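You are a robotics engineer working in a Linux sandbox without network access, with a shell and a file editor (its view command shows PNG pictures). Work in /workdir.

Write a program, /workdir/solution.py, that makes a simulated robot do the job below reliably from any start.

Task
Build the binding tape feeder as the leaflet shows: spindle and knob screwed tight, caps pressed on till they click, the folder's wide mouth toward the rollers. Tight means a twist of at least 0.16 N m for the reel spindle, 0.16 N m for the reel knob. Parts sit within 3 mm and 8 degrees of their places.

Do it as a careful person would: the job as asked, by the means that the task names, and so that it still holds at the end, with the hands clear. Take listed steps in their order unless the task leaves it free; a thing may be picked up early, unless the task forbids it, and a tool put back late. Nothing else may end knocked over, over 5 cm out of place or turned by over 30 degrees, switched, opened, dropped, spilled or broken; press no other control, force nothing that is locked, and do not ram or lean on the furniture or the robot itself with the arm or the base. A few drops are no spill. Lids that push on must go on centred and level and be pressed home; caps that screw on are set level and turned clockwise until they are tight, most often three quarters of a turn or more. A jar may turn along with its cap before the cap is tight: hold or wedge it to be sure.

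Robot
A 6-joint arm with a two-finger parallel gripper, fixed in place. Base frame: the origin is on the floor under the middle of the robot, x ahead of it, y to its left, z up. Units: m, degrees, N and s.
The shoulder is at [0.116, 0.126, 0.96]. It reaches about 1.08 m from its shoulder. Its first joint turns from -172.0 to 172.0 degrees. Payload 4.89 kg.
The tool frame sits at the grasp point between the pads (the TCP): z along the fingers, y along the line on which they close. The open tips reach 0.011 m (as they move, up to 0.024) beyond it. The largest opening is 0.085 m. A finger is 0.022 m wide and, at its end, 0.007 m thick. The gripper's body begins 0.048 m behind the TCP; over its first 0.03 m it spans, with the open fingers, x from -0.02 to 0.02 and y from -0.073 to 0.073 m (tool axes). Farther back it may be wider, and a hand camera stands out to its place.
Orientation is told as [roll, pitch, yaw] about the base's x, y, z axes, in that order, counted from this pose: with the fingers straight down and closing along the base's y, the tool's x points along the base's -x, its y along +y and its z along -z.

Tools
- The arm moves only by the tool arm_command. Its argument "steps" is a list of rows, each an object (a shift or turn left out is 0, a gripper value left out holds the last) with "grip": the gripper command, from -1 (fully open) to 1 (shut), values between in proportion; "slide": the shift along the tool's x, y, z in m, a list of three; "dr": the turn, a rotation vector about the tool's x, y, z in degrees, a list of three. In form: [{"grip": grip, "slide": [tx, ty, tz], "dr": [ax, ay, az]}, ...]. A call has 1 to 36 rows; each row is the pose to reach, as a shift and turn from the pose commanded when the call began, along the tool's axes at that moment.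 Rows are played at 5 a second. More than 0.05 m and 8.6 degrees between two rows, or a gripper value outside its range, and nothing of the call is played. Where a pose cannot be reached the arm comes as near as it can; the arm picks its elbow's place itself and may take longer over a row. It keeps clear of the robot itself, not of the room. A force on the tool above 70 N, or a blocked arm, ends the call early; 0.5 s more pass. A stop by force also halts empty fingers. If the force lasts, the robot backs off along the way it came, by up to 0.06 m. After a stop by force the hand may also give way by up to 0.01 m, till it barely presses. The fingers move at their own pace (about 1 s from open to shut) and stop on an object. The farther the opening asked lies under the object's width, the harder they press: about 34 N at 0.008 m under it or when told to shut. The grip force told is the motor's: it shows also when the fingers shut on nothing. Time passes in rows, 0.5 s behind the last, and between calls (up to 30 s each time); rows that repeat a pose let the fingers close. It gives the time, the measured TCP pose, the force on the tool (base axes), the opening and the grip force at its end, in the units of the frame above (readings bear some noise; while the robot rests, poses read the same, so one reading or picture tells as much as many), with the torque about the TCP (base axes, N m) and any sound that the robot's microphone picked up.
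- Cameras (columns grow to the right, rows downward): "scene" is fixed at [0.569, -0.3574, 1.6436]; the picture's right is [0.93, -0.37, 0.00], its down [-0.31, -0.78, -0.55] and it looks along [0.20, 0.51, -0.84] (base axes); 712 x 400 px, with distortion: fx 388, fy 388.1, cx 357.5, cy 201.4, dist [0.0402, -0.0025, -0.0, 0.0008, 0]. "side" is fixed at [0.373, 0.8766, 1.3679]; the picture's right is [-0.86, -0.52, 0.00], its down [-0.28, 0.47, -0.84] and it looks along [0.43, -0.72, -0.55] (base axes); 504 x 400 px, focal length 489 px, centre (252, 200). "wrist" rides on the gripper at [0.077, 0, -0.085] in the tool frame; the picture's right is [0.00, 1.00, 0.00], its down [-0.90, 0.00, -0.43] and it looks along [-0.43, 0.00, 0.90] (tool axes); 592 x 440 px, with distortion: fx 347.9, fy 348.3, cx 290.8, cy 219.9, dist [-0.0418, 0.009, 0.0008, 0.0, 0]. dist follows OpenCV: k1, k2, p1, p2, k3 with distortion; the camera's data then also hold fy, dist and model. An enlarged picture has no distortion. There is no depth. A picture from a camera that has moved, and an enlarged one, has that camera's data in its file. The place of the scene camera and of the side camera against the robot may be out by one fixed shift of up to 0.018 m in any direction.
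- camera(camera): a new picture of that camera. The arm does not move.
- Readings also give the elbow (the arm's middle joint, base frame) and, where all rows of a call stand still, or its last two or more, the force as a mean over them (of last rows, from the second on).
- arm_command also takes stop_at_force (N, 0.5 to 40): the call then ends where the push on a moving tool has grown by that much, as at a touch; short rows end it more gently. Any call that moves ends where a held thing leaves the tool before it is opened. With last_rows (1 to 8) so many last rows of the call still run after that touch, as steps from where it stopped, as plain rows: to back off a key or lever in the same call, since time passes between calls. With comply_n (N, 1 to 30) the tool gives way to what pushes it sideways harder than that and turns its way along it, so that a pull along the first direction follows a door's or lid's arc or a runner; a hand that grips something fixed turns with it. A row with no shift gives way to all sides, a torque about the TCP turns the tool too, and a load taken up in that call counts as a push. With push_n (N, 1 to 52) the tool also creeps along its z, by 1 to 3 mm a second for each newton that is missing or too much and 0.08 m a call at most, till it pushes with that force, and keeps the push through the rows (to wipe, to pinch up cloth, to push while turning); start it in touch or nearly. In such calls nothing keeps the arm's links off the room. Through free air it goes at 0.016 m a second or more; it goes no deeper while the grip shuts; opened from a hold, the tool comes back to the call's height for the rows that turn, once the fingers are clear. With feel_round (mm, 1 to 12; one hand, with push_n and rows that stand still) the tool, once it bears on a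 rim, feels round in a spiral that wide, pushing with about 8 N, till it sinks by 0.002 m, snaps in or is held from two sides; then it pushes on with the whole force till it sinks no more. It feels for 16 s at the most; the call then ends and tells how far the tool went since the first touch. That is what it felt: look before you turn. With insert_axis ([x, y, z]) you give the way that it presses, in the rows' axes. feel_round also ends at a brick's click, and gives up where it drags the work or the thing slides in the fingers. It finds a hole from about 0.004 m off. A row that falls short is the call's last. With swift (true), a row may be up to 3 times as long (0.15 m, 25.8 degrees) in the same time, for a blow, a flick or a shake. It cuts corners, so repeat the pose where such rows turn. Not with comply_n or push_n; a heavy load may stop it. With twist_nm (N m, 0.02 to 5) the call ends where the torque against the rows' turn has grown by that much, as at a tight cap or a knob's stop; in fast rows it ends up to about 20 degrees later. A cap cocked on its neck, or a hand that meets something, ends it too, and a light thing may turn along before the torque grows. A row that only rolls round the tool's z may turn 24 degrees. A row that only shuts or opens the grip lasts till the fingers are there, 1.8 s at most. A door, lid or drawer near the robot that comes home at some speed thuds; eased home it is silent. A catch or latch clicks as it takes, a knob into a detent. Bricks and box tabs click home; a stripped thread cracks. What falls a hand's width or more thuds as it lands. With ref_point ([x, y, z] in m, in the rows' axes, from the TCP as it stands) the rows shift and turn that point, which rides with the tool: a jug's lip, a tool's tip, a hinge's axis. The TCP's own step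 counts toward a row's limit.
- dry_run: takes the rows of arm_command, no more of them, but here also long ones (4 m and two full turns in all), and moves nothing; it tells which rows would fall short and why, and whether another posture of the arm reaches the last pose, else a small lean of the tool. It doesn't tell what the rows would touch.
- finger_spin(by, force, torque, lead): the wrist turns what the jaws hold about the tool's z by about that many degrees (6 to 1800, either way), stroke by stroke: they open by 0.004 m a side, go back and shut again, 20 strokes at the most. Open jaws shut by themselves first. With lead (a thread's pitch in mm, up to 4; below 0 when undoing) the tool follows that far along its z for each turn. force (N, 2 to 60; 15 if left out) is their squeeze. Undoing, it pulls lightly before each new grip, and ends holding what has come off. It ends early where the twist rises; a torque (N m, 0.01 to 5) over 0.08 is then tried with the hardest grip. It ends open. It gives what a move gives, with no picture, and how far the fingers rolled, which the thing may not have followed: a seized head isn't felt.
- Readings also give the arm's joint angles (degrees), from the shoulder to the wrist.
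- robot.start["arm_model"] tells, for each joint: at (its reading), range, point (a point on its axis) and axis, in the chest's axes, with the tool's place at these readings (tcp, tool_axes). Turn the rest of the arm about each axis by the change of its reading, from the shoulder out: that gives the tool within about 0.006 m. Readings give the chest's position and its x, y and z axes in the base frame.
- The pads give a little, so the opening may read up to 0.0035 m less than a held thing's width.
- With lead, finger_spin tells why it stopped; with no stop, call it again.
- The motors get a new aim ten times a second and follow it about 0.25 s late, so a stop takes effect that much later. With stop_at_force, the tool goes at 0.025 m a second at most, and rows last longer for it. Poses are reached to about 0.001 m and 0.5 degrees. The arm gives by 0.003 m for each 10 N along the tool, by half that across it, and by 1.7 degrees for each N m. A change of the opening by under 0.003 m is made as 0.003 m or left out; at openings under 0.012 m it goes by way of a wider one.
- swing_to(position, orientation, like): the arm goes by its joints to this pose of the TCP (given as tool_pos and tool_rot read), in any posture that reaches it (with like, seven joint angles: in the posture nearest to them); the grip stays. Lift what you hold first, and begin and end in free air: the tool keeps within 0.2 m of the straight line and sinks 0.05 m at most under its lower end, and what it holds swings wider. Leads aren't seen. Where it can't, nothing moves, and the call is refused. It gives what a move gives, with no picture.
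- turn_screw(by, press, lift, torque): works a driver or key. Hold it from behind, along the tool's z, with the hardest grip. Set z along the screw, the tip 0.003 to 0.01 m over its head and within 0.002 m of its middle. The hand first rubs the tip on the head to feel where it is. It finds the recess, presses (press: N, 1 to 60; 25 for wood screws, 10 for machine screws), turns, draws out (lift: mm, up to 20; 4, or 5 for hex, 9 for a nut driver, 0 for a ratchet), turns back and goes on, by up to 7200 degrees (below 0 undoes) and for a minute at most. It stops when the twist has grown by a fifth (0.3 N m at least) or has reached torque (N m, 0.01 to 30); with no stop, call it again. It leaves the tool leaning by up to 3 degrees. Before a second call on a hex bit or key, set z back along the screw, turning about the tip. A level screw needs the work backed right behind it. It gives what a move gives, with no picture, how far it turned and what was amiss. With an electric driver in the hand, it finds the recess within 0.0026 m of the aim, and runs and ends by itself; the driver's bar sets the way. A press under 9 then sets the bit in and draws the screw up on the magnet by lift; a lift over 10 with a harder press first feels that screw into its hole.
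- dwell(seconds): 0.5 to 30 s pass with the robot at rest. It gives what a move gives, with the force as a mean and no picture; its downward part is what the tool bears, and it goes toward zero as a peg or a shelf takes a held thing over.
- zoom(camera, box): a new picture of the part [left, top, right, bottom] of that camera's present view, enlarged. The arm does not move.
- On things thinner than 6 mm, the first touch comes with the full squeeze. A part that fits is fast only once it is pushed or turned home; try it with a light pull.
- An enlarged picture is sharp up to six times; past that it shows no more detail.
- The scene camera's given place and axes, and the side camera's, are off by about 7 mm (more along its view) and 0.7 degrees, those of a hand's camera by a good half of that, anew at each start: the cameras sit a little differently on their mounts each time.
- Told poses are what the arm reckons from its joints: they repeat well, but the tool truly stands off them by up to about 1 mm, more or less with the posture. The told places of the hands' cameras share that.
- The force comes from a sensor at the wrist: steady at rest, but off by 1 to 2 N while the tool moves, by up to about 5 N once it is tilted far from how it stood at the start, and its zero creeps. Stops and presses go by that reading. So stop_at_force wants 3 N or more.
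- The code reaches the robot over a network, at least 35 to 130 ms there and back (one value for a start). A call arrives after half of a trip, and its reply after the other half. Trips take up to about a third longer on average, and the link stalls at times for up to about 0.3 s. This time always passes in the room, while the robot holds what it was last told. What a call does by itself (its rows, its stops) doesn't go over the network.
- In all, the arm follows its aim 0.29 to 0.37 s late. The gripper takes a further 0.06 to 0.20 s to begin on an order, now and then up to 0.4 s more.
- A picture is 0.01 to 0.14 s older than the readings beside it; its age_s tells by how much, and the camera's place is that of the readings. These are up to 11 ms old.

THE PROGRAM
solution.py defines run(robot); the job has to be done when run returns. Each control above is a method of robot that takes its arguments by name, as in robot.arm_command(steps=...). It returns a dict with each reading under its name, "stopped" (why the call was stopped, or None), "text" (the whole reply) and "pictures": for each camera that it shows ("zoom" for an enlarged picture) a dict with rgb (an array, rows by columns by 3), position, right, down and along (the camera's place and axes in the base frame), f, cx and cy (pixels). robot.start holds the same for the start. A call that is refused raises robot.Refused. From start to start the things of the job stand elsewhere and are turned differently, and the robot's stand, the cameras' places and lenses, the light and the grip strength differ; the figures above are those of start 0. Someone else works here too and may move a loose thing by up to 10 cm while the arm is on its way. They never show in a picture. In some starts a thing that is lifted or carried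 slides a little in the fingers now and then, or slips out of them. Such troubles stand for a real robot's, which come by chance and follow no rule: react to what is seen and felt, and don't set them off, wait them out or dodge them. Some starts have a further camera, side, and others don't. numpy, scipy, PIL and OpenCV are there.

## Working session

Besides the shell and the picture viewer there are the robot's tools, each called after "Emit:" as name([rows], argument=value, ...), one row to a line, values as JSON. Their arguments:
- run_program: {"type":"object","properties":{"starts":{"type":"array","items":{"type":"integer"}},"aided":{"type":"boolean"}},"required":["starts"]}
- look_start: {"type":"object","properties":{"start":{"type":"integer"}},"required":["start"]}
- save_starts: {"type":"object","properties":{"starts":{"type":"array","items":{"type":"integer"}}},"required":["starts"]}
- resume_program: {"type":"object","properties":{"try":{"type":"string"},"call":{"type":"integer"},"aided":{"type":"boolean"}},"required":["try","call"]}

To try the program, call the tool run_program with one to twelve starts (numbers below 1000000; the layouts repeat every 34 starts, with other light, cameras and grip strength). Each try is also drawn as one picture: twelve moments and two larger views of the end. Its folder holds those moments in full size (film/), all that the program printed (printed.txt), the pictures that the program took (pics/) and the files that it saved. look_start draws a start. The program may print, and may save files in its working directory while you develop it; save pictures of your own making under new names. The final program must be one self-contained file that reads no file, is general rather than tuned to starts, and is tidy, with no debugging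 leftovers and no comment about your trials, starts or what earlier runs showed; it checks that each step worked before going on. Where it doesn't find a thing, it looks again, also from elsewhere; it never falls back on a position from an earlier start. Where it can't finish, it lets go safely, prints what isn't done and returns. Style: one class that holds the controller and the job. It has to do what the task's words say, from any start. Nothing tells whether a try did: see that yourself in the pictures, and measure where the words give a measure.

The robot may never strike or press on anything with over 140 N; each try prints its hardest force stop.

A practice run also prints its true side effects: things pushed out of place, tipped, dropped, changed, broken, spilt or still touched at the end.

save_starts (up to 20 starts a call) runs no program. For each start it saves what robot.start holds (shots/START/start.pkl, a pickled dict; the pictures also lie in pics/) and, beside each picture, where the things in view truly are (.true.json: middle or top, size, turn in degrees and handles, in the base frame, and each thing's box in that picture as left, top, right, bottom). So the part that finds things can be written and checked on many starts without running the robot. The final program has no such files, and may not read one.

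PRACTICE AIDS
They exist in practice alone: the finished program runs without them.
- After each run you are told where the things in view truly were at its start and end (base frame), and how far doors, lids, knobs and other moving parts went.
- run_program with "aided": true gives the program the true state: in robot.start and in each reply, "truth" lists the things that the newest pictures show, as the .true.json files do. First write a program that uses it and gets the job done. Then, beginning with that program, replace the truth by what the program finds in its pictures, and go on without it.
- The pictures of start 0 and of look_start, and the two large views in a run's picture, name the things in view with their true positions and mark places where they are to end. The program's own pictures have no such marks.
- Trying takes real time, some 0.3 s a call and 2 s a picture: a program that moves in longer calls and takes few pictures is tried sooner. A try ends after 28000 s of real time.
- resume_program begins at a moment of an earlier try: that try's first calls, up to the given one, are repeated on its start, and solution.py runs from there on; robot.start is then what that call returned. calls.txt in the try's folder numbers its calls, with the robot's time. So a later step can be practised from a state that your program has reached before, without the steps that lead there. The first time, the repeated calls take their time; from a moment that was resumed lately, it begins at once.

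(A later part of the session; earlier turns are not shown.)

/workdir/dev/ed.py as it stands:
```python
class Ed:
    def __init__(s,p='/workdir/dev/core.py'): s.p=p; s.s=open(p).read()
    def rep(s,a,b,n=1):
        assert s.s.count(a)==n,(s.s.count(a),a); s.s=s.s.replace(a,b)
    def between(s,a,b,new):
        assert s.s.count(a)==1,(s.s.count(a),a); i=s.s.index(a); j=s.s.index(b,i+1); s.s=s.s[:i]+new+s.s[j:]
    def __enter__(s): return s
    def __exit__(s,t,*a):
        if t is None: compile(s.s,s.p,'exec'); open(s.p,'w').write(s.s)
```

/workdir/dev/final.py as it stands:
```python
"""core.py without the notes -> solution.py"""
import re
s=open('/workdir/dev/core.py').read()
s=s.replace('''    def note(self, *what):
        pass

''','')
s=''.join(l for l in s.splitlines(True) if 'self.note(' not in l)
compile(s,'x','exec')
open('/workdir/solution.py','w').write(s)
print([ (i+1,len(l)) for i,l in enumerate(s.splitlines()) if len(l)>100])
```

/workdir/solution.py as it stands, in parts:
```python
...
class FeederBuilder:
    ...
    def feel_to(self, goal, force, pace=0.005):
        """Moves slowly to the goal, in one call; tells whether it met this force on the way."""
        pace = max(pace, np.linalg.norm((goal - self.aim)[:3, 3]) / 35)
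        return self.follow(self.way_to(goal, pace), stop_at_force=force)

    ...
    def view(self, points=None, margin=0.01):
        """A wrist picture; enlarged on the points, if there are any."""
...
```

```bash
cd /workdir; cd dev; python3 - <<'E'
from ed import Ed
with Ed() as e:
    e.between('''        met = self.feel_to(goal, force, pace)
''','''
    def lower(self, step):''','''        return self.feel_to(goal, force, pace)
''')
    e.rep('''        del view.blockers[1:]
''','''        del view.blockers[1:]   # only the hand blocks the sight of the held part
''')
    e.rep('''        self.held = None
        for _ in range(15):''','''        self.held = None        # the thread bears it from here on
        for _ in range(15):''')
E
python3 final.py; cd ..; grep -n -A5 'def push_down' solution.py; python3 -m pyflakes solution.py 2>&1 | head; cp solution.py dev/sol_026.py
```

```text
[]
1215:    def push_down(self, step, beyond, force, pace):
1216-        """Pushes the held part down its post, at most so far beyond its seat, with this force."""
1217-        goal = shifted(self.aim, -(self.height_over_seat(step) + beyond) * UP)
1218-        return self.feel_to(goal, force, pace)
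1219-
1220-    def lower(self, step):
python3.13: No module named pyflakes
```

```bash
cd /workdir; python3 -c "import solution; print('ok')"; rm -rf __pycache__
```

```text
ok
```

Emit:
run_program(starts=[20,21,22,23,24,25,26])

```text
start 20: the program ran to its end; ended at 871 s after 468 calls; force stops 0; side effects: none; picture: runs/026_start20/film.png
truly, at the start (base frame, m): feeder base middle [0.816, 0.072, 0.786], turned -90.0 degrees; nylon bush middle [0.668, -0.141, 0.759], turned -87.0 degrees; lower disc middle [0.77, 0.43, 0.767], turned -90.0 degrees; binding tape roll middle [0.67, 0.355, 0.765], turned -90.0 degrees; upper disc middle [0.77, 0.28, 0.762], turned -90.0 degrees; guide roller middle [0.775, -0.276, 0.768], turned -87.0 degrees; guide roller middle [0.778, -0.336, 0.768], turned -87.0 degrees; tape folder middle [0.672, -0.213, 0.779], turned -87.0 degrees; reel spindle middle [0.768, -0.136, 0.792], turned -87.0 degrees; reel knob middle [0.772, -0.206, 0.763], turned -87.0 degrees; roller cap middle [0.676, -0.291, 0.76], turned -87.0 degrees; roller cap middle [0.678, -0.346, 0.76], turned -87.0 degrees; roller tray middle [0.718, -0.244, 0.756], turned -87.0 degrees
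truly, at the end (base frame, m): feeder base middle [0.816, 0.072, 0.786], turned -90.0 degrees; nylon bush middle [0.817, 0.124, 0.783], turned -55.0 degrees; lower disc middle [0.816, 0.124, 0.799], turned -117.0 degrees; binding tape roll middle [0.815, 0.124, 0.8], turned -118.0 degrees; upper disc middle [0.816, 0.124, 0.818], turned -108.0 degrees; guide roller middle [0.792, 0.032, 0.801], turned -68.0 degrees; guide roller middle [0.842, 0.044, 0.801], turned -96.0 degrees; tape folder middle [0.824, -0.015, 0.788], turned -90.0 degrees; reel spindle middle [0.816, 0.124, 0.801], turned 55.0 degrees; reel knob middle [0.816, 0.124, 0.836], turned 40.0 degrees; roller cap middle [0.792, 0.032, 0.82], turned -60.0 degrees; roller cap middle [0.842, 0.044, 0.82], turned -56.0 degrees; roller tray middle [0.718, -0.244, 0.756], turned -87.0 degrees; tape feeder leaflet middle [1.035, 0.065, 0.883], turned -90.0 degrees; reel tray middle [0.73, 0.355, 0.756], turned -90.0 degrees; pressing board middle [0.985, -0.295, 0.756], turned -90.0 degrees
truly, parts that move: sewing pedal turns from 0 (shut) to 11 (open) degrees: -0 at the start, -0 to -0 on the way, -0 at the end
The spindle is tight at 0.27 N m.
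Setback: the tape roll is no longer where it was.
The knob is tight at 0.27 N m.
The feeder is built.

start 21: the program ran to its end; ended at 821 s after 412 calls; force stops 0; side effects: none; picture: runs/026_start21/film.png
truly, at the start (base frame, m): feeder base middle [0.779, 0.221, 0.786], turned -91.0 degrees; nylon bush middle [0.68, 0.017, 0.759], turned -91.0 degrees; lower disc middle [0.757, 0.585, 0.767], turned -88.0 degrees; binding tape roll middle [0.66, 0.507, 0.765], turned -88.0 degrees; upper disc middle [0.762, 0.435, 0.762], turned -88.0 degrees; guide roller middle [0.777, -0.126, 0.768], turned -91.0 degrees; guide roller middle [0.776, -0.186, 0.768], turned -91.0 degrees; tape folder middle [0.679, -0.055, 0.779], turned -91.0 degrees; reel spindle middle [0.78, 0.014, 0.792], turned -91.0 degrees; reel knob middle [0.779, -0.056, 0.763], turned -91.0 degrees; roller cap middle [0.677, -0.133, 0.76], turned -91.0 degrees; roller cap middle [0.676, -0.188, 0.76], turned -91.0 degrees; roller tray middle [0.723, -0.089, 0.756], turned -91.0 degrees
truly, at the end (base frame, m): feeder base middle [0.779, 0.221, 0.786], turned -91.0 degrees; nylon bush middle [0.78, 0.274, 0.783], turned -40.0 degrees; lower disc middle [0.779, 0.273, 0.799], turned -108.0 degrees; binding tape roll middle [0.78, 0.273, 0.8], turned -109.0 degrees; upper disc middle [0.779, 0.273, 0.818], turned -97.0 degrees; guide roller middle [0.755, 0.182, 0.801], turned -71.0 degrees; guide roller middle [0.804, 0.193, 0.801], turned -110.0 degrees; tape folder middle [0.786, 0.134, 0.788], turned -90.0 degrees; reel spindle middle [0.779, 0.273, 0.801], turned 46.0 degrees; reel knob middle [0.779, 0.273, 0.836], turned 59.0 degrees; roller cap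 middle [0.805, 0.193, 0.82], turned -59.0 degrees; roller cap middle [0.754, 0.182, 0.82], turned -63.0 degrees; roller tray middle [0.723, -0.089, 0.756], turned -91.0 degrees; tape feeder leaflet middle [1.035, 0.215, 0.883], turned -90.0 degrees; reel tray middle [0.72, 0.509, 0.756], turned -88.0 degrees
truly, parts that move: sewing pedal turns from 0 (shut) to 11 (open) degrees: -0 at the start, -0 to -0 on the way, -0 at the end; iron heat dial turns from 0 (shut) to 270 (open) degrees: 0 at the start, 0 to 0 on the way, 0 at the end
The spindle is tight at 0.31 N m.
The knob is tight at 0.29 N m.
The feeder is built.

start 22: the program ran to its end; ended at 774 s after 429 calls; force stops 0; side effects: none; picture: runs/026_start22/film.png
truly, at the start (base frame, m): feeder base middle [0.796, 0.108, 0.786], turned -90.0 degrees; nylon bush middle [0.666, -0.089, 0.759], turned -88.0 degrees; lower disc middle [0.769, 0.496, 0.767], turned -93.0 degrees; binding tape roll middle [0.665, 0.426, 0.765], turned -93.0 degrees; upper disc middle [0.761, 0.346, 0.762], turned -93.0 degrees; guide roller middle [0.771, -0.226, 0.768], turned -88.0 degrees; guide roller middle [0.774, -0.285, 0.768], turned -88.0 degrees; tape folder middle [0.669, -0.161, 0.779], turned -88.0 degrees; reel spindle middle [0.766, -0.086, 0.792], turned -88.0 degrees; reel knob middle [0.769, -0.156, 0.763], turned -88.0 degrees; roller cap middle [0.672, -0.239, 0.76], turned -88.0 degrees; roller cap middle [0.674, -0.294, 0.76], turned -88.0 degrees; reel tray middle [0.725, 0.423, 0.756], turned -93.0 degrees
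truly, at the end (base frame, m): feeder base middle [0.796, 0.108, 0.786], turned -90.0 degrees; nylon bush middle [0.796, 0.161, 0.783], turned -30.0 degrees; lower disc middle [0.796, 0.161, 0.799], turned -117.0 degrees; binding tape roll middle [0.795, 0.16, 0.8], turned -102.0 degrees; upper disc middle [0.796, 0.161, 0.818], turned -111.0 degrees; guide roller middle [0.822, 0.08, 0.801], turned -94.0 degrees; guide roller middle [0.772, 0.068, 0.801], turned -74.0 degrees; tape folder middle [0.805, 0.021, 0.788], turned -89.0 degrees; reel spindle middle [0.796, 0.16, 0.801], turned 46.0 degrees; reel knob middle [0.796, 0.16, 0.836], turned 49.0 degrees; roller cap middle [0.772, 0.068, 0.82], turned -76.0 degrees; roller cap middle [0.822, 0.08, 0.82], turned -89.0 degrees; roller tray middle [0.715, -0.193, 0.756], turned -88.0 degrees; tape feeder leaflet middle [1.035, 0.115, 0.883], turned -90.0 degrees
truly, parts that move: sewing pedal turns from 0 (shut) to 11 (open) degrees: -0 at the start, -0 to -0 on the way, -0 at the end; iron heat dial turns from 0 (shut) to 270 (open) degrees: 0 at the start, 0 to 0 on the way, 0 at the end
The spindle is tight at 0.27 N m.
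The knob is tight at 0.27 N m.
The feeder is built.

start 23: the program ran to its end; ended at 823 s after 454 calls; force stops 0; side effects: none; picture: runs/026_start23/film.png
truly, at the start (base frame, m): feeder base middle [0.826, 0.158, 0.786], turned -94.0 degrees; nylon bush middle [0.738, -0.031, 0.759], turned -93.0 degrees; lower disc middle [0.807, 0.554, 0.767], turned -88.0 degrees; binding tape roll middle [0.71, 0.476, 0.765], turned -88.0 degrees; upper disc middle [0.812, 0.405, 0.762], turned -88.0 degrees; guide roller middle [0.831, -0.175, 0.768], turned -93.0 degrees; guide roller middle [0.829, -0.235, 0.768], turned -93.0 degrees; tape folder middle [0.735, -0.103, 0.779], turned -93.0 degrees; reel spindle middle [0.838, -0.036, 0.792], turned -93.0 degrees; reel knob middle [0.835, -0.105, 0.763], turned -93.0 degrees; roller cap middle [0.731, -0.181, 0.76], turned -93.0 degrees; roller cap middle [0.729, -0.236, 0.76], turned -93.0 degrees; roller tray middle [0.778, -0.138, 0.756], turned -93.0 degrees
truly, at the end (base frame, m): feeder base middle [0.826, 0.158, 0.786], turned -94.0 degrees; nylon bush middle [0.83, 0.21, 0.783], turned -45.0 degrees; lower disc middle [0.83, 0.211, 0.799], turned -113.0 degrees; binding tape roll middle [0.83, 0.21, 0.8], turned -105.0 degrees; upper disc middle [0.83, 0.21, 0.818], turned -103.0 degrees; guide roller middle [0.799, 0.121, 0.801], turned -69.0 degrees; guide roller middle [0.85, 0.128, 0.801], turned -108.0 degrees; tape folder middle [0.827, 0.071, 0.788], turned -95.0 degrees; reel spindle middle [0.83, 0.21, 0.801], turned 41.0 degrees; reel knob middle [0.83, 0.21, 0.836], turned 112.0 degrees; roller cap middle [0.85, 0.128, 0.82], turned -50.0 degrees; roller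 cap middle [0.799, 0.12, 0.82], turned -73.0 degrees; roller tray middle [0.778, -0.138, 0.756], turned -93.0 degrees; tape feeder leaflet middle [1.085, 0.165, 0.883], turned -90.0 degrees
truly, parts that move: sewing pedal turns from 0 (shut) to 11 (open) degrees: -0 at the start, -0 to -0 on the way, -0 at the end
The spindle is tight at 0.26 N m.
Setback: the knob is no longer where it was.
The knob is tight at 0.26 N m.
The feeder is built.

start 24: the program ran to its end; ended at 877 s after 456 calls; force stops 0; side effects: none; picture: runs/026_start24/film.png
truly, at the start (base frame, m): feeder base middle [0.848, 0.274, 0.786], turned -89.0 degrees; nylon bush middle [0.728, 0.082, 0.759], turned -93.0 degrees; lower disc middle [0.801, 0.647, 0.767], turned -91.0 degrees; binding tape roll middle [0.701, 0.573, 0.765], turned -91.0 degrees; upper disc middle [0.8, 0.497, 0.762], turned -91.0 degrees; guide roller middle [0.821, -0.063, 0.768], turned -93.0 degrees; guide roller middle [0.818, -0.123, 0.768], turned -93.0 degrees; tape folder middle [0.725, 0.01, 0.779], turned -93.0 degrees; reel spindle middle [0.828, 0.077, 0.792], turned -93.0 degrees; reel knob middle [0.825, 0.007, 0.763], turned -93.0 degrees; roller cap middle [0.721, -0.068, 0.76], turned -93.0 degrees; roller cap middle [0.718, -0.123, 0.76], turned -93.0 degrees
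truly, at the end (base frame, m): feeder base middle [0.848, 0.274, 0.786], turned -89.0 degrees; nylon bush middle [0.847, 0.326, 0.783], turned -42.0 degrees; lower disc middle [0.847, 0.326, 0.799], turned -110.0 degrees; binding tape roll middle [0.846, 0.326, 0.8], turned -109.0 degrees; upper disc middle [0.846, 0.326, 0.818], turned -107.0 degrees; guide roller middle [0.825, 0.234, 0.801], turned -72.0 degrees; guide roller middle [0.875, 0.246, 0.801], turned -102.0 degrees; tape folder middle [0.858, 0.187, 0.788], turned -88.0 degrees; reel spindle middle [0.847, 0.326, 0.801], turned 35.0 degrees; reel knob middle [0.847, 0.326, 0.836], turned 46.0 degrees; roller cap middle [0.874, 0.247, 0.82], turned -42.0 degrees; roller cap middle [0.825, 0.234, 0.82], turned -60.0 degrees; roller tray middle [0.768, -0.025, 0.756], turned -93.0 degrees; tape feeder leaflet middle [1.085, 0.265, 0.883], turned -90.0 degrees; reel tray middle [0.761, 0.572, 0.756], turned -91.0 degrees
truly, parts that move: sewing pedal turns from 0 (shut) to 11 (open) degrees: -0 at the start, -0 to -0 on the way, -0 at the end
The spindle is tight at 0.28 N m.
The knob is tight at 0.27 N m.
Setback: the roller has slid in the fingers.
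The feeder is built.

start 25: the program ran to its end; ended at 799 s after 429 calls; force stops 0; side effects: none; picture: runs/026_start25/film.png
truly, at the start (base frame, m): feeder base middle [0.822, 0.164, 0.786], turned -104.0 degrees; nylon bush middle [0.729, -0.038, 0.759], turned -91.0 degrees; lower disc middle [0.805, 0.545, 0.767], turned -90.0 degrees; binding tape roll middle [0.704, 0.471, 0.765], turned -90.0 degrees; upper disc middle [0.804, 0.395, 0.762], turned -90.0 degrees; guide roller middle [0.826, -0.18, 0.768], turned -91.0 degrees; guide roller middle [0.824, -0.24, 0.768], turned -91.0 degrees; tape folder middle [0.727, -0.11, 0.779], turned -91.0 degrees; reel spindle middle [0.829, -0.04, 0.792], turned -91.0 degrees; reel knob middle [0.827, -0.11, 0.763], turned -91.0 degrees; roller cap middle [0.725, -0.188, 0.76], turned -91.0 degrees; roller cap middle [0.724, -0.243, 0.76], turned -91.0 degrees; roller tray middle [0.771, -0.144, 0.756], turned -91.0 degrees
truly, at the end (base frame, m): feeder base middle [0.822, 0.164, 0.786], turned -104.0 degrees; nylon bush middle [0.835, 0.215, 0.783], turned -45.0 degrees; lower disc middle [0.835, 0.215, 0.799], turned -116.0 degrees; binding tape roll middle [0.835, 0.215, 0.8], turned -114.0 degrees; upper disc middle [0.834, 0.215, 0.818], turned -105.0 degrees; guide roller middle [0.79, 0.131, 0.801], turned -75.0 degrees; guide roller middle [0.841, 0.131, 0.801], turned -109.0 degrees; tape folder middle [0.809, 0.078, 0.788], turned -104.0 degrees; reel spindle middle [0.835, 0.215, 0.801], turned 43.0 degrees; reel knob middle [0.835, 0.215, 0.836], turned 43.0 degrees; roller cap middle [0.79, 0.131, 0.82], turned -61.0 degrees; roller cap middle [0.841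, 0.131, 0.82], turned -68.0 degrees; roller tray middle [0.771, -0.144, 0.756], turned -91.0 degrees; tape feeder leaflet middle [1.085, 0.165, 0.883], turned -90.0 degrees
truly, parts that move: sewing pedal turns from 0 (shut) to 11 (open) degrees: -0 at the start, -0 to -0 on the way, -0 at the end; iron heat dial turns from 0 (shut) to 270 (open) degrees: 0 at the start, 0 to 0 on the way, 0 at the end
The spindle is tight at 0.27 N m.
The knob is tight at 0.27 N m.
The feeder is built.

start 26: the program ran to its end; ended at 836 s after 434 calls; force stops 0; side effects: none; picture: runs/026_start26/film.png
truly, at the start (base frame, m): feeder base middle [0.885, 0.075, 0.786], turned -90.0 degrees; nylon bush middle [0.789, -0.107, 0.759], turned -90.0 degrees; lower disc middle [0.87, 0.43, 0.767], turned -90.0 degrees; binding tape roll middle [0.77, 0.355, 0.765], turned -90.0 degrees; upper disc middle [0.87, 0.28, 0.762], turned -90.0 degrees; guide roller middle [0.888, -0.247, 0.768], turned -90.0 degrees; guide roller middle [0.887, -0.307, 0.768], turned -90.0 degrees; tape folder middle [0.788, -0.179, 0.779], turned -90.0 degrees; reel spindle middle [0.889, -0.107, 0.792], turned -90.0 degrees; reel knob middle [0.888, -0.177, 0.763], turned -90.0 degrees; roller cap middle [0.788, -0.257, 0.76], turned -90.0 degrees; roller cap middle [0.787, -0.312, 0.76], turned -90.0 degrees; reel tray middle [0.83, 0.355, 0.756], turned -90.0 degrees
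truly, at the end (base frame, m): feeder base middle [0.885, 0.075, 0.786], turned -90.0 degrees; nylon bush middle [0.884, 0.127, 0.783], turned -34.0 degrees; lower disc middle [0.885, 0.127, 0.799], turned -112.0 degrees; binding tape roll middle [0.885, 0.127, 0.8], turned -112.0 degrees; upper disc middle [0.885, 0.127, 0.818], turned -101.0 degrees; guide roller middle [0.862, 0.035, 0.801], turned -72.0 degrees; guide roller middle [0.912, 0.047, 0.801], turned -92.0 degrees; tape folder middle [0.894, -0.012, 0.788], turned -90.0 degrees; reel spindle middle [0.885, 0.127, 0.801], turned 43.0 degrees; reel knob middle [0.885, 0.127, 0.836], turned 44.0 degrees; roller cap middle [0.861, 0.035, 0.82], turned -73.0 degrees; roller cap middle [0.911, 0.047, 0.82], turned -64.0 degrees; roller tray middle [0.833, -0.212, 0.756], turned -90.0 degrees; tape feeder leaflet middle [1.135, 0.065, 0.883], turned -90.0 degrees; reel tray middle [0.83, 0.355, 0.756], turned -90.0 degrees
truly, parts that move: sewing pedal turns from 0 (shut) to 11 (open) degrees: -0 at the start, -0 to -0 on the way, -0 at the end; iron heat dial turns from 0 (shut) to 270 (open) degrees: 0 at the start, 0 to 0 on the way, 0 at the end
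The spindle is tight at 0.28 N m.
Setback: the lower disc is no longer where it was.
The knob is tight at 0.26 N m.
The feeder is built.
```

View /workdir/runs/026_start24/film.png

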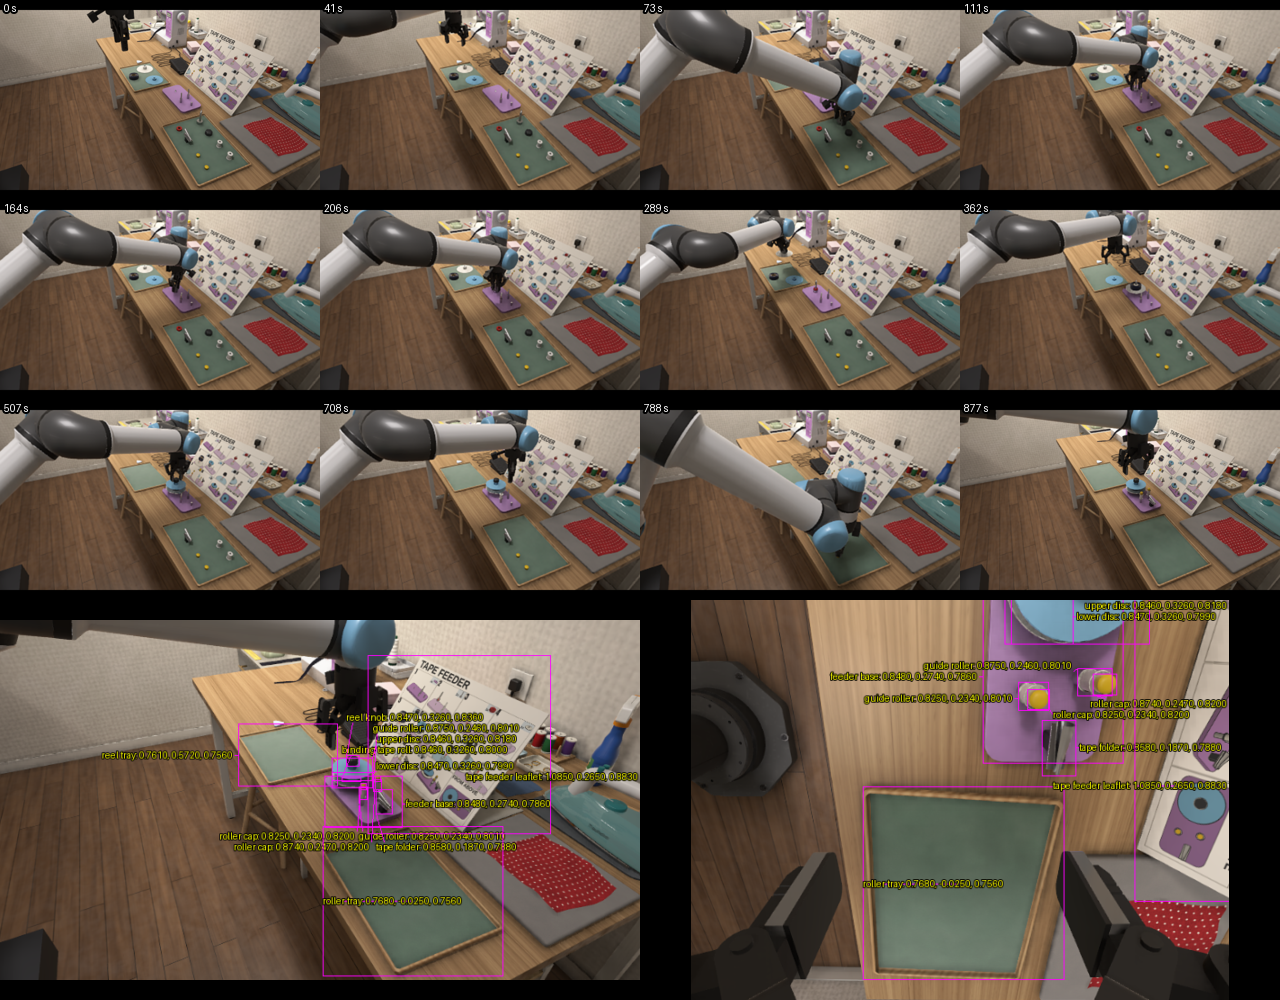

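Emit:
run_program(starts=[27,28,29,30,31,32,33])

```text
start 27: the program ran to its end; ended at 820 s after 440 calls; force stops 0; side effects: none; picture: runs/027_start27/film.png
truly, at the start (base frame, m): feeder base middle [0.767, 0.12, 0.786], turned -84.0 degrees; nylon bush middle [0.685, -0.069, 0.759], turned -91.0 degrees; lower disc middle [0.77, 0.48, 0.767], turned -90.0 degrees; binding tape roll middle [0.67, 0.405, 0.765], turned -90.0 degrees; upper disc middle [0.77, 0.33, 0.762], turned -90.0 degrees; guide roller middle [0.781, -0.211, 0.768], turned -91.0 degrees; guide roller middle [0.78, -0.271, 0.768], turned -91.0 degrees; tape folder middle [0.683, -0.141, 0.779], turned -91.0 degrees; reel spindle middle [0.785, -0.072, 0.792], turned -91.0 degrees; reel knob middle [0.783, -0.142, 0.763], turned -91.0 degrees; roller cap middle [0.681, -0.219, 0.76], turned -91.0 degrees; roller cap middle [0.68, -0.274, 0.76], turned -91.0 degrees; roller tray middle [0.727, -0.175, 0.756], turned -91.0 degrees
truly, at the end (base frame, m): feeder base middle [0.767, 0.12, 0.786], turned -84.0 degrees; nylon bush middle [0.761, 0.171, 0.783], turned -48.0 degrees; lower disc middle [0.761, 0.171, 0.799], turned -114.0 degrees; binding tape roll middle [0.76, 0.171, 0.8], turned -103.0 degrees; upper disc middle [0.761, 0.171, 0.818], turned -104.0 degrees; guide roller middle [0.747, 0.077, 0.801], turned -62.0 degrees; guide roller middle [0.796, 0.095, 0.801], turned -87.0 degrees; tape folder middle [0.784, 0.034, 0.788], turned -84.0 degrees; reel spindle middle [0.761, 0.171, 0.801], turned 43.0 degrees; reel knob middle [0.761, 0.171, 0.836], turned 48.0 degrees; roller cap middle [0.796, 0.095, 0.82], turned -64.0 degrees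; roller cap middle [0.747, 0.077, 0.82], turned -54.0 degrees; roller tray middle [0.727, -0.175, 0.756], turned -91.0 degrees; tape feeder leaflet middle [1.035, 0.115, 0.883], turned -90.0 degrees; reel tray middle [0.73, 0.405, 0.756], turned -90.0 degrees
truly, parts that move: sewing pedal turns from 0 (shut) to 11 (open) degrees: -0 at the start, -0 to -0 on the way, -0 at the end
The spindle is tight at 0.29 N m.
Setback: the tape roll is no longer where it was.
The knob is tight at 0.26 N m.
The feeder is built.

start 28: the program ran to its end; ended at 845 s after 433 calls; force stops 0; side effects: none; picture: runs/027_start28/film.png
truly, at the start (base frame, m): feeder base middle [0.931, 0.12, 0.786], turned -98.0 degrees; nylon bush middle [0.822, -0.058, 0.759], turned -90.0 degrees; lower disc middle [0.917, 0.484, 0.767], turned -88.0 degrees; binding tape roll middle [0.82, 0.407, 0.765], turned -88.0 degrees; upper disc middle [0.921, 0.334, 0.762], turned -88.0 degrees; guide roller middle [0.922, -0.197, 0.768], turned -90.0 degrees; guide roller middle [0.923, -0.257, 0.768], turned -90.0 degrees; tape folder middle [0.822, -0.13, 0.779], turned -90.0 degrees; reel spindle middle [0.922, -0.057, 0.792], turned -90.0 degrees; reel knob middle [0.922, -0.127, 0.763], turned -90.0 degrees; roller cap middle [0.822, -0.208, 0.76], turned -90.0 degrees; roller cap middle [0.823, -0.263, 0.76], turned -90.0 degrees
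truly, at the end (base frame, m): feeder base middle [0.931, 0.12, 0.786], turned -98.0 degrees; nylon bush middle [0.938, 0.172, 0.783], turned -46.0 degrees; lower disc middle [0.938, 0.172, 0.799], turned -107.0 degrees; binding tape roll middle [0.938, 0.172, 0.8], turned -106.0 degrees; upper disc middle [0.938, 0.172, 0.818], turned -96.0 degrees; guide roller middle [0.901, 0.084, 0.801], turned -86.0 degrees; guide roller middle [0.952, 0.088, 0.801], turned -114.0 degrees; tape folder middle [0.927, 0.033, 0.788], turned -98.0 degrees; reel spindle middle [0.939, 0.172, 0.801], turned 38.0 degrees; reel knob middle [0.939, 0.172, 0.836], turned 45.0 degrees; roller cap middle [0.902, 0.084, 0.82], turned -70.0 degrees; roller cap middle [0.953, 0.089, 0.82], turned -67.0 degrees; roller tray middle [0.867, -0.163, 0.756], turned -90.0 degrees; tape feeder leaflet middle [1.185, 0.115, 0.883], turned -90.0 degrees; reel tray middle [0.879, 0.408, 0.756], turned -88.0 degrees
truly, parts that move: sewing pedal turns from 0 (shut) to 11 (open) degrees: -0 at the start, -0 to -0 on the way, -0 at the end; iron heat dial turns from 0 (shut) to 270 (open) degrees: 0 at the start, 0 to 0 on the way, 0 at the end
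The spindle is tight at 0.30 N m.
The knob is tight at 0.28 N m.
Setback: the roller is no longer where it was.
The feeder is built.

start 29: the program ran to its end; ended at 879 s after 460 calls; force stops 0; side effects: none; picture: runs/027_start29/film.png
truly, at the start (base frame, m): feeder base middle [0.858, 0.209, 0.786], turned -83.0 degrees; nylon bush middle [0.735, 0.03, 0.759], turned -90.0 degrees; lower disc middle [0.801, 0.609, 0.767], turned -91.0 degrees; binding tape roll middle [0.7, 0.535, 0.765], turned -91.0 degrees; upper disc middle [0.799, 0.459, 0.762], turned -91.0 degrees; guide roller middle [0.835, -0.11, 0.768], turned -90.0 degrees; guide roller middle [0.835, -0.17, 0.768], turned -90.0 degrees; tape folder middle [0.735, -0.042, 0.779], turned -90.0 degrees; reel spindle middle [0.835, 0.03, 0.792], turned -90.0 degrees; reel knob middle [0.835, -0.04, 0.763], turned -90.0 degrees; roller cap middle [0.735, -0.12, 0.76], turned -90.0 degrees; roller cap middle [0.735, -0.175, 0.76], turned -90.0 degrees
truly, at the end (base frame, m): feeder base middle [0.858, 0.209, 0.786], turned -83.0 degrees; nylon bush middle [0.852, 0.261, 0.783], turned -45.0 degrees; lower disc middle [0.852, 0.26, 0.799], turned -125.0 degrees; binding tape roll middle [0.852, 0.26, 0.8], turned -113.0 degrees; upper disc middle [0.852, 0.261, 0.818], turned -105.0 degrees; guide roller middle [0.839, 0.167, 0.801], turned -73.0 degrees; guide roller middle [0.888, 0.184, 0.801], turned -103.0 degrees; tape folder middle [0.876, 0.124, 0.788], turned -83.0 degrees; reel spindle middle [0.852, 0.261, 0.801], turned 43.0 degrees; reel knob middle [0.852, 0.261, 0.836], turned 46.0 degrees; roller cap middle [0.839, 0.167, 0.82], turned -61.0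 degrees; roller cap middle [0.887, 0.184, 0.82], turned -62.0 degrees; roller tray middle [0.78, -0.075, 0.756], turned -90.0 degrees; tape feeder leaflet middle [1.085, 0.215, 0.883], turned -90.0 degrees; pressing board middle [1.035, -0.145, 0.756], turned -90.0 degrees
truly, parts that move: sewing pedal turns from 0 (shut) to 11 (open) degrees: -0 at the start, -0 to -0 on the way, -0 at the end
The spindle is tight at 0.26 N m.
Setback: the lower disc is no longer where it was.
The knob is tight at 0.26 N m.
The feeder is built.

start 30: the program ran to its end; ended at 760 s after 414 calls; force stops 0; side effects: none; picture: runs/027_start30/film.png
truly, at the start (base frame, m): feeder base middle [0.883, 0.213, 0.786], turned -86.0 degrees; nylon bush middle [0.777, 0.017, 0.759], turned -92.0 degrees; lower disc middle [0.862, 0.602, 0.767], turned -89.0 degrees; binding tape roll middle [0.764, 0.524, 0.765], turned -89.0 degrees; upper disc middle [0.866, 0.452, 0.762], turned -89.0 degrees; guide roller middle [0.874, -0.126, 0.768], turned -92.0 degrees; guide roller middle [0.872, -0.186, 0.768], turned -92.0 degrees; tape folder middle [0.775, -0.055, 0.779], turned -92.0 degrees; reel spindle middle [0.877, 0.014, 0.792], turned -92.0 degrees; reel knob middle [0.876, -0.056, 0.763], turned -92.0 degrees; roller cap middle [0.773, -0.133, 0.76], turned -92.0 degrees; roller cap middle [0.772, -0.188, 0.76], turned -92.0 degrees; roller tray middle [0.82, -0.089, 0.756], turned -92.0 degrees
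truly, at the end (base frame, m): feeder base middle [0.883, 0.213, 0.786], turned -86.0 degrees; nylon bush middle [0.88, 0.266, 0.783], turned -47.0 degrees; lower disc middle [0.879, 0.265, 0.799], turned -114.0 degrees; binding tape roll middle [0.879, 0.265, 0.8], turned -112.0 degrees; upper disc middle [0.879, 0.265, 0.818], turned -104.0 degrees; guide roller middle [0.862, 0.171, 0.801], turned -68.0 degrees; guide roller middle [0.911, 0.187, 0.801], turned -106.0 degrees; tape folder middle [0.898, 0.127, 0.788], turned -85.0 degrees; reel spindle middle [0.879, 0.265, 0.801], turned 38.0 degrees; reel knob middle [0.879, 0.265, 0.836], turned 46.0 degrees; roller cap middle [0.862, 0.172, 0.82], turned -58.0 degrees; roller cap middle [0.911, 0.187, 0.82], turned -59.0 degrees; roller tray middle [0.82, -0.089, 0.756], turned -92.0 degrees; tape feeder leaflet middle [1.135, 0.215, 0.883], turned -90.0 degrees
truly, parts that move: sewing pedal turns from 0 (shut) to 11 (open) degrees: -0 at the start, -0 to -0 on the way, -0 at the end; iron heat dial turns from 0 (shut) to 270 (open) degrees: 0 at the start, 0 to 0 on the way, 0 at the end
The spindle is tight at 0.30 N m.
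The knob is tight at 0.27 N m.
The feeder is built.

start 31: the program ran to its end; ended at 828 s after 444 calls; force stops 0; side effects: none; picture: runs/027_start31/film.png
truly, at the start (base frame, m): feeder base middle [0.839, 0.271, 0.786], turned -81.0 degrees; nylon bush middle [0.739, 0.084, 0.759], turned -90.0 degrees; lower disc middle [0.813, 0.64, 0.767], turned -91.0 degrees; binding tape roll middle [0.711, 0.567, 0.765], turned -91.0 degrees; upper disc middle [0.81, 0.49, 0.762], turned -91.0 degrees; guide roller middle [0.839, -0.056, 0.768], turned -90.0 degrees; guide roller middle [0.839, -0.116, 0.768], turned -90.0 degrees; tape folder middle [0.739, 0.012, 0.779], turned -90.0 degrees; reel spindle middle [0.839, 0.084, 0.792], turned -90.0 degrees; reel knob middle [0.839, 0.014, 0.763], turned -90.0 degrees; roller cap middle [0.739, -0.066, 0.76], turned -90.0 degrees; roller cap middle [0.739, -0.121, 0.76], turned -90.0 degrees; roller tray middle [0.784, -0.021, 0.756], turned -90.0 degrees
truly, at the end (base frame, m): feeder base middle [0.839, 0.271, 0.786], turned -81.0 degrees; nylon bush middle [0.831, 0.322, 0.783], turned -40.0 degrees; lower disc middle [0.831, 0.322, 0.799], turned -122.0 degrees; binding tape roll middle [0.831, 0.322, 0.8], turned -109.0 degrees; upper disc middle [0.831, 0.322, 0.818], turned -102.0 degrees; guide roller middle [0.822, 0.228, 0.801], turned -72.0 degrees; guide roller middle [0.87, 0.248, 0.801], turned -108.0 degrees; tape folder middle [0.861, 0.187, 0.788], turned -81.0 degrees; reel spindle middle [0.831, 0.322, 0.801], turned 37.0 degrees; reel knob middle [0.831, 0.322, 0.836], turned 45.0 degrees; roller cap middle [0.869, 0.248, 0.82], turned -62.0 degrees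; roller cap middle [0.822, 0.228, 0.82], turned -61.0 degrees; roller tray middle [0.784, -0.021, 0.756], turned -90.0 degrees; tape feeder leaflet middle [1.085, 0.265, 0.883], turned -90.0 degrees; reel tray middle [0.771, 0.566, 0.756], turned -91.0 degrees
truly, parts that move: sewing pedal turns from 0 (shut) to 11 (open) degrees: -0 at the start, -0 to -0 on the way, -0 at the end
The spindle is tight at 0.28 N m.
The knob is tight at 0.28 N m.
Setback: the roller is no longer where it was.
The feeder is built.

start 32: the program ran to its end; ended at 849 s after 455 calls; force stops 0; side effects: none; picture: runs/027_start32/film.png
truly, at the start (base frame, m): feeder base middle [0.92, 0.211, 0.786], turned -92.0 degrees; nylon bush middle [0.837, 0.028, 0.759], turned -89.0 degrees; lower disc middle [0.909, 0.571, 0.767], turned -93.0 degrees; binding tape roll middle [0.806, 0.501, 0.765], turned -93.0 degrees; upper disc middle [0.902, 0.421, 0.762], turned -93.0 degrees; guide roller middle [0.938, -0.111, 0.768], turned -89.0 degrees; guide roller middle [0.939, -0.171, 0.768], turned -89.0 degrees; tape folder middle [0.837, -0.044, 0.779], turned -89.0 degrees; reel spindle middle [0.937, 0.029, 0.792], turned -89.0 degrees; reel knob middle [0.937, -0.041, 0.763], turned -89.0 degrees; roller cap middle [0.838, -0.122, 0.76], turned -89.0 degrees; roller cap middle [0.839, -0.177, 0.76], turned -89.0 degrees; roller tray middle [0.883, -0.077, 0.756], turned -89.0 degrees
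truly, at the end (base frame, m): feeder base middle [0.911, 0.211, 0.786], turned -90.0 degrees; nylon bush middle [0.911, 0.264, 0.783], turned -43.0 degrees; lower disc middle [0.912, 0.263, 0.799], turned -116.0 degrees; binding tape roll middle [0.911, 0.263, 0.8], turned -107.0 degrees; upper disc middle [0.912, 0.263, 0.818], turned -106.0 degrees; guide roller middle [0.887, 0.172, 0.801], turned -71.0 degrees; guide roller middle [0.937, 0.183, 0.801], turned -111.0 degrees; tape folder middle [0.918, 0.124, 0.788], turned -91.0 degrees; reel spindle middle [0.911, 0.263, 0.801], turned 45.0 degrees; reel knob middle [0.911, 0.263, 0.836], turned 34.0 degrees; roller cap middle [0.937, 0.183, 0.82], turned -62.0 degrees; roller cap middle [0.887, 0.172, 0.82], turned -69.0 degrees; roller tray middle [0.883, -0.077, 0.756], turned -89.0 degrees; tape feeder leaflet middle [1.185, 0.215, 0.883], turned -90.0 degrees; reel tray middle [0.866, 0.498, 0.756], turned -93.0 degrees
truly, parts that move: sewing pedal turns from 0 (shut) to 11 (open) degrees: -0 at the start, -0 to -0 on the way, -0 at the end; iron heat dial turns from 0 (shut) to 270 (open) degrees: 0 at the start, 0 to 0 on the way, 0 at the end
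The spindle is tight at 0.27 N m.
The knob is tight at 0.26 N m.
The feeder is built.

start 33: the program ran to its end; ended at 858 s after 446 calls; force stops 0; side effects: none; picture: runs/027_start33/film.png
truly, at the start (base frame, m): feeder base middle [0.887, 0.119, 0.786], turned -86.0 degrees; nylon bush middle [0.786, -0.072, 0.759], turned -89.0 degrees; lower disc middle [0.87, 0.48, 0.767], turned -90.0 degrees; binding tape roll middle [0.77, 0.405, 0.765], turned -90.0 degrees; upper disc middle [0.87, 0.33, 0.762], turned -90.0 degrees; guide roller middle [0.887, -0.211, 0.768], turned -89.0 degrees; guide roller middle [0.888, -0.271, 0.768], turned -89.0 degrees; tape folder middle [0.787, -0.144, 0.779], turned -89.0 degrees; reel spindle middle [0.886, -0.071, 0.792], turned -89.0 degrees; reel knob middle [0.887, -0.141, 0.763], turned -89.0 degrees; roller cap middle [0.788, -0.222, 0.76], turned -89.0 degrees; roller cap middle [0.788, -0.277, 0.76], turned -89.0 degrees
truly, at the end (base frame, m): feeder base middle [0.887, 0.119, 0.786], turned -86.0 degrees; nylon bush middle [0.883, 0.171, 0.783], turned -47.0 degrees; lower disc middle [0.883, 0.171, 0.799], turned -107.0 degrees; binding tape roll middle [0.883, 0.171, 0.8], turned -109.0 degrees; upper disc middle [0.883, 0.171, 0.818], turned -97.0 degrees; guide roller middle [0.866, 0.077, 0.801], turned -76.0 degrees; guide roller middle [0.915, 0.093, 0.801], turned -88.0 degrees; tape folder middle [0.901, 0.033, 0.788], turned -86.0 degrees; reel spindle middle [0.883, 0.171, 0.801], turned 35.0 degrees; reel knob middle [0.883, 0.171, 0.836], turned 48.0 degrees; roller cap middle [0.915, 0.093, 0.82], turned -71.0 degrees; roller cap middle [0.866, 0.078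, 0.82], turned -71.0 degrees; roller tray middle [0.832, -0.177, 0.756], turned -89.0 degrees; tape feeder leaflet middle [1.135, 0.115, 0.883], turned -90.0 degrees; reel tray middle [0.83, 0.405, 0.756], turned -90.0 degrees
truly, parts that move: sewing pedal turns from 0 (shut) to 11 (open) degrees: -0 at the start, -0 to -0 on the way, -0 at the end; iron heat dial turns from 0 (shut) to 270 (open) degrees: 0 at the start, 0 to 0 on the way, 0 at the end
The spindle is tight at 0.27 N m.
Setback: the tape roll is no longer where it was.
The knob is tight at 0.26 N m.
The feeder is built.
```

```bash
cd /workdir; ls runs/027_start32 runs/027_start32/film | head -40; ls runs/027_start32/pics | wc -l; head -c 900 runs/027_start32/calls.txt; echo; cmp solution.py dev/sol_026.py && echo same
```

```text
runs/027_start32:
calls.txt
film
film.png
pics
printed.txt
solution.py

runs/027_start32/film:
00_0s.png
01_41s.png
02_70s.png
03_110s.png
04_142s.png
05_204s.png
06_251s.png
07_358s.png
08_450s.png
09_621s.png
10_733s.png
11_849s.png
212
1 0.1 s camera
2 2.3 s arm_command
3 2.4 s camera
4 5.6 s arm_command
5 5.7 s zoom
6 10.5 s arm_command
7 11.8 s arm_command
8 11.9 s zoom
9 15.9 s arm_command
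10 15.9 s zoom
11 20.0 s arm_command
12 20.1 s zoom
13 24.1 s arm_command
14 24.2 s zoom
15 29.0 s arm_command
16 30.4 s arm_command
17 30.4 s zoom
18 34.7 s arm_command
19 34.7 s camera
20 37.6 s arm_command
21 37.7 s camera
22 41.3 s arm_command
23 41.4 s camera
24 52.8 s arm_command
25 52.9 s zoom
26 55.0 s arm_command
27 59.1 s arm_command
28 60.9 s arm_command
29 62.4 s arm_command
30 64.4 s arm_command
31 66.2 s arm_command
32 68.2 s arm_command
33 69.7 s arm_command
34 69.8 s camera
35 72.9 s arm_command
36 73.0 s camera
37 76.8 s arm_command
38 76.9 s zoom
39 79.4 s arm_command
40 82.0 s arm_command
41 83.5 s arm_command
42 84.5 s swing_to
43 84.6 s zoom
44 85.6 s arm_command
45 91.7 s arm_command
46 93.5 s arm_command
47 
same
```

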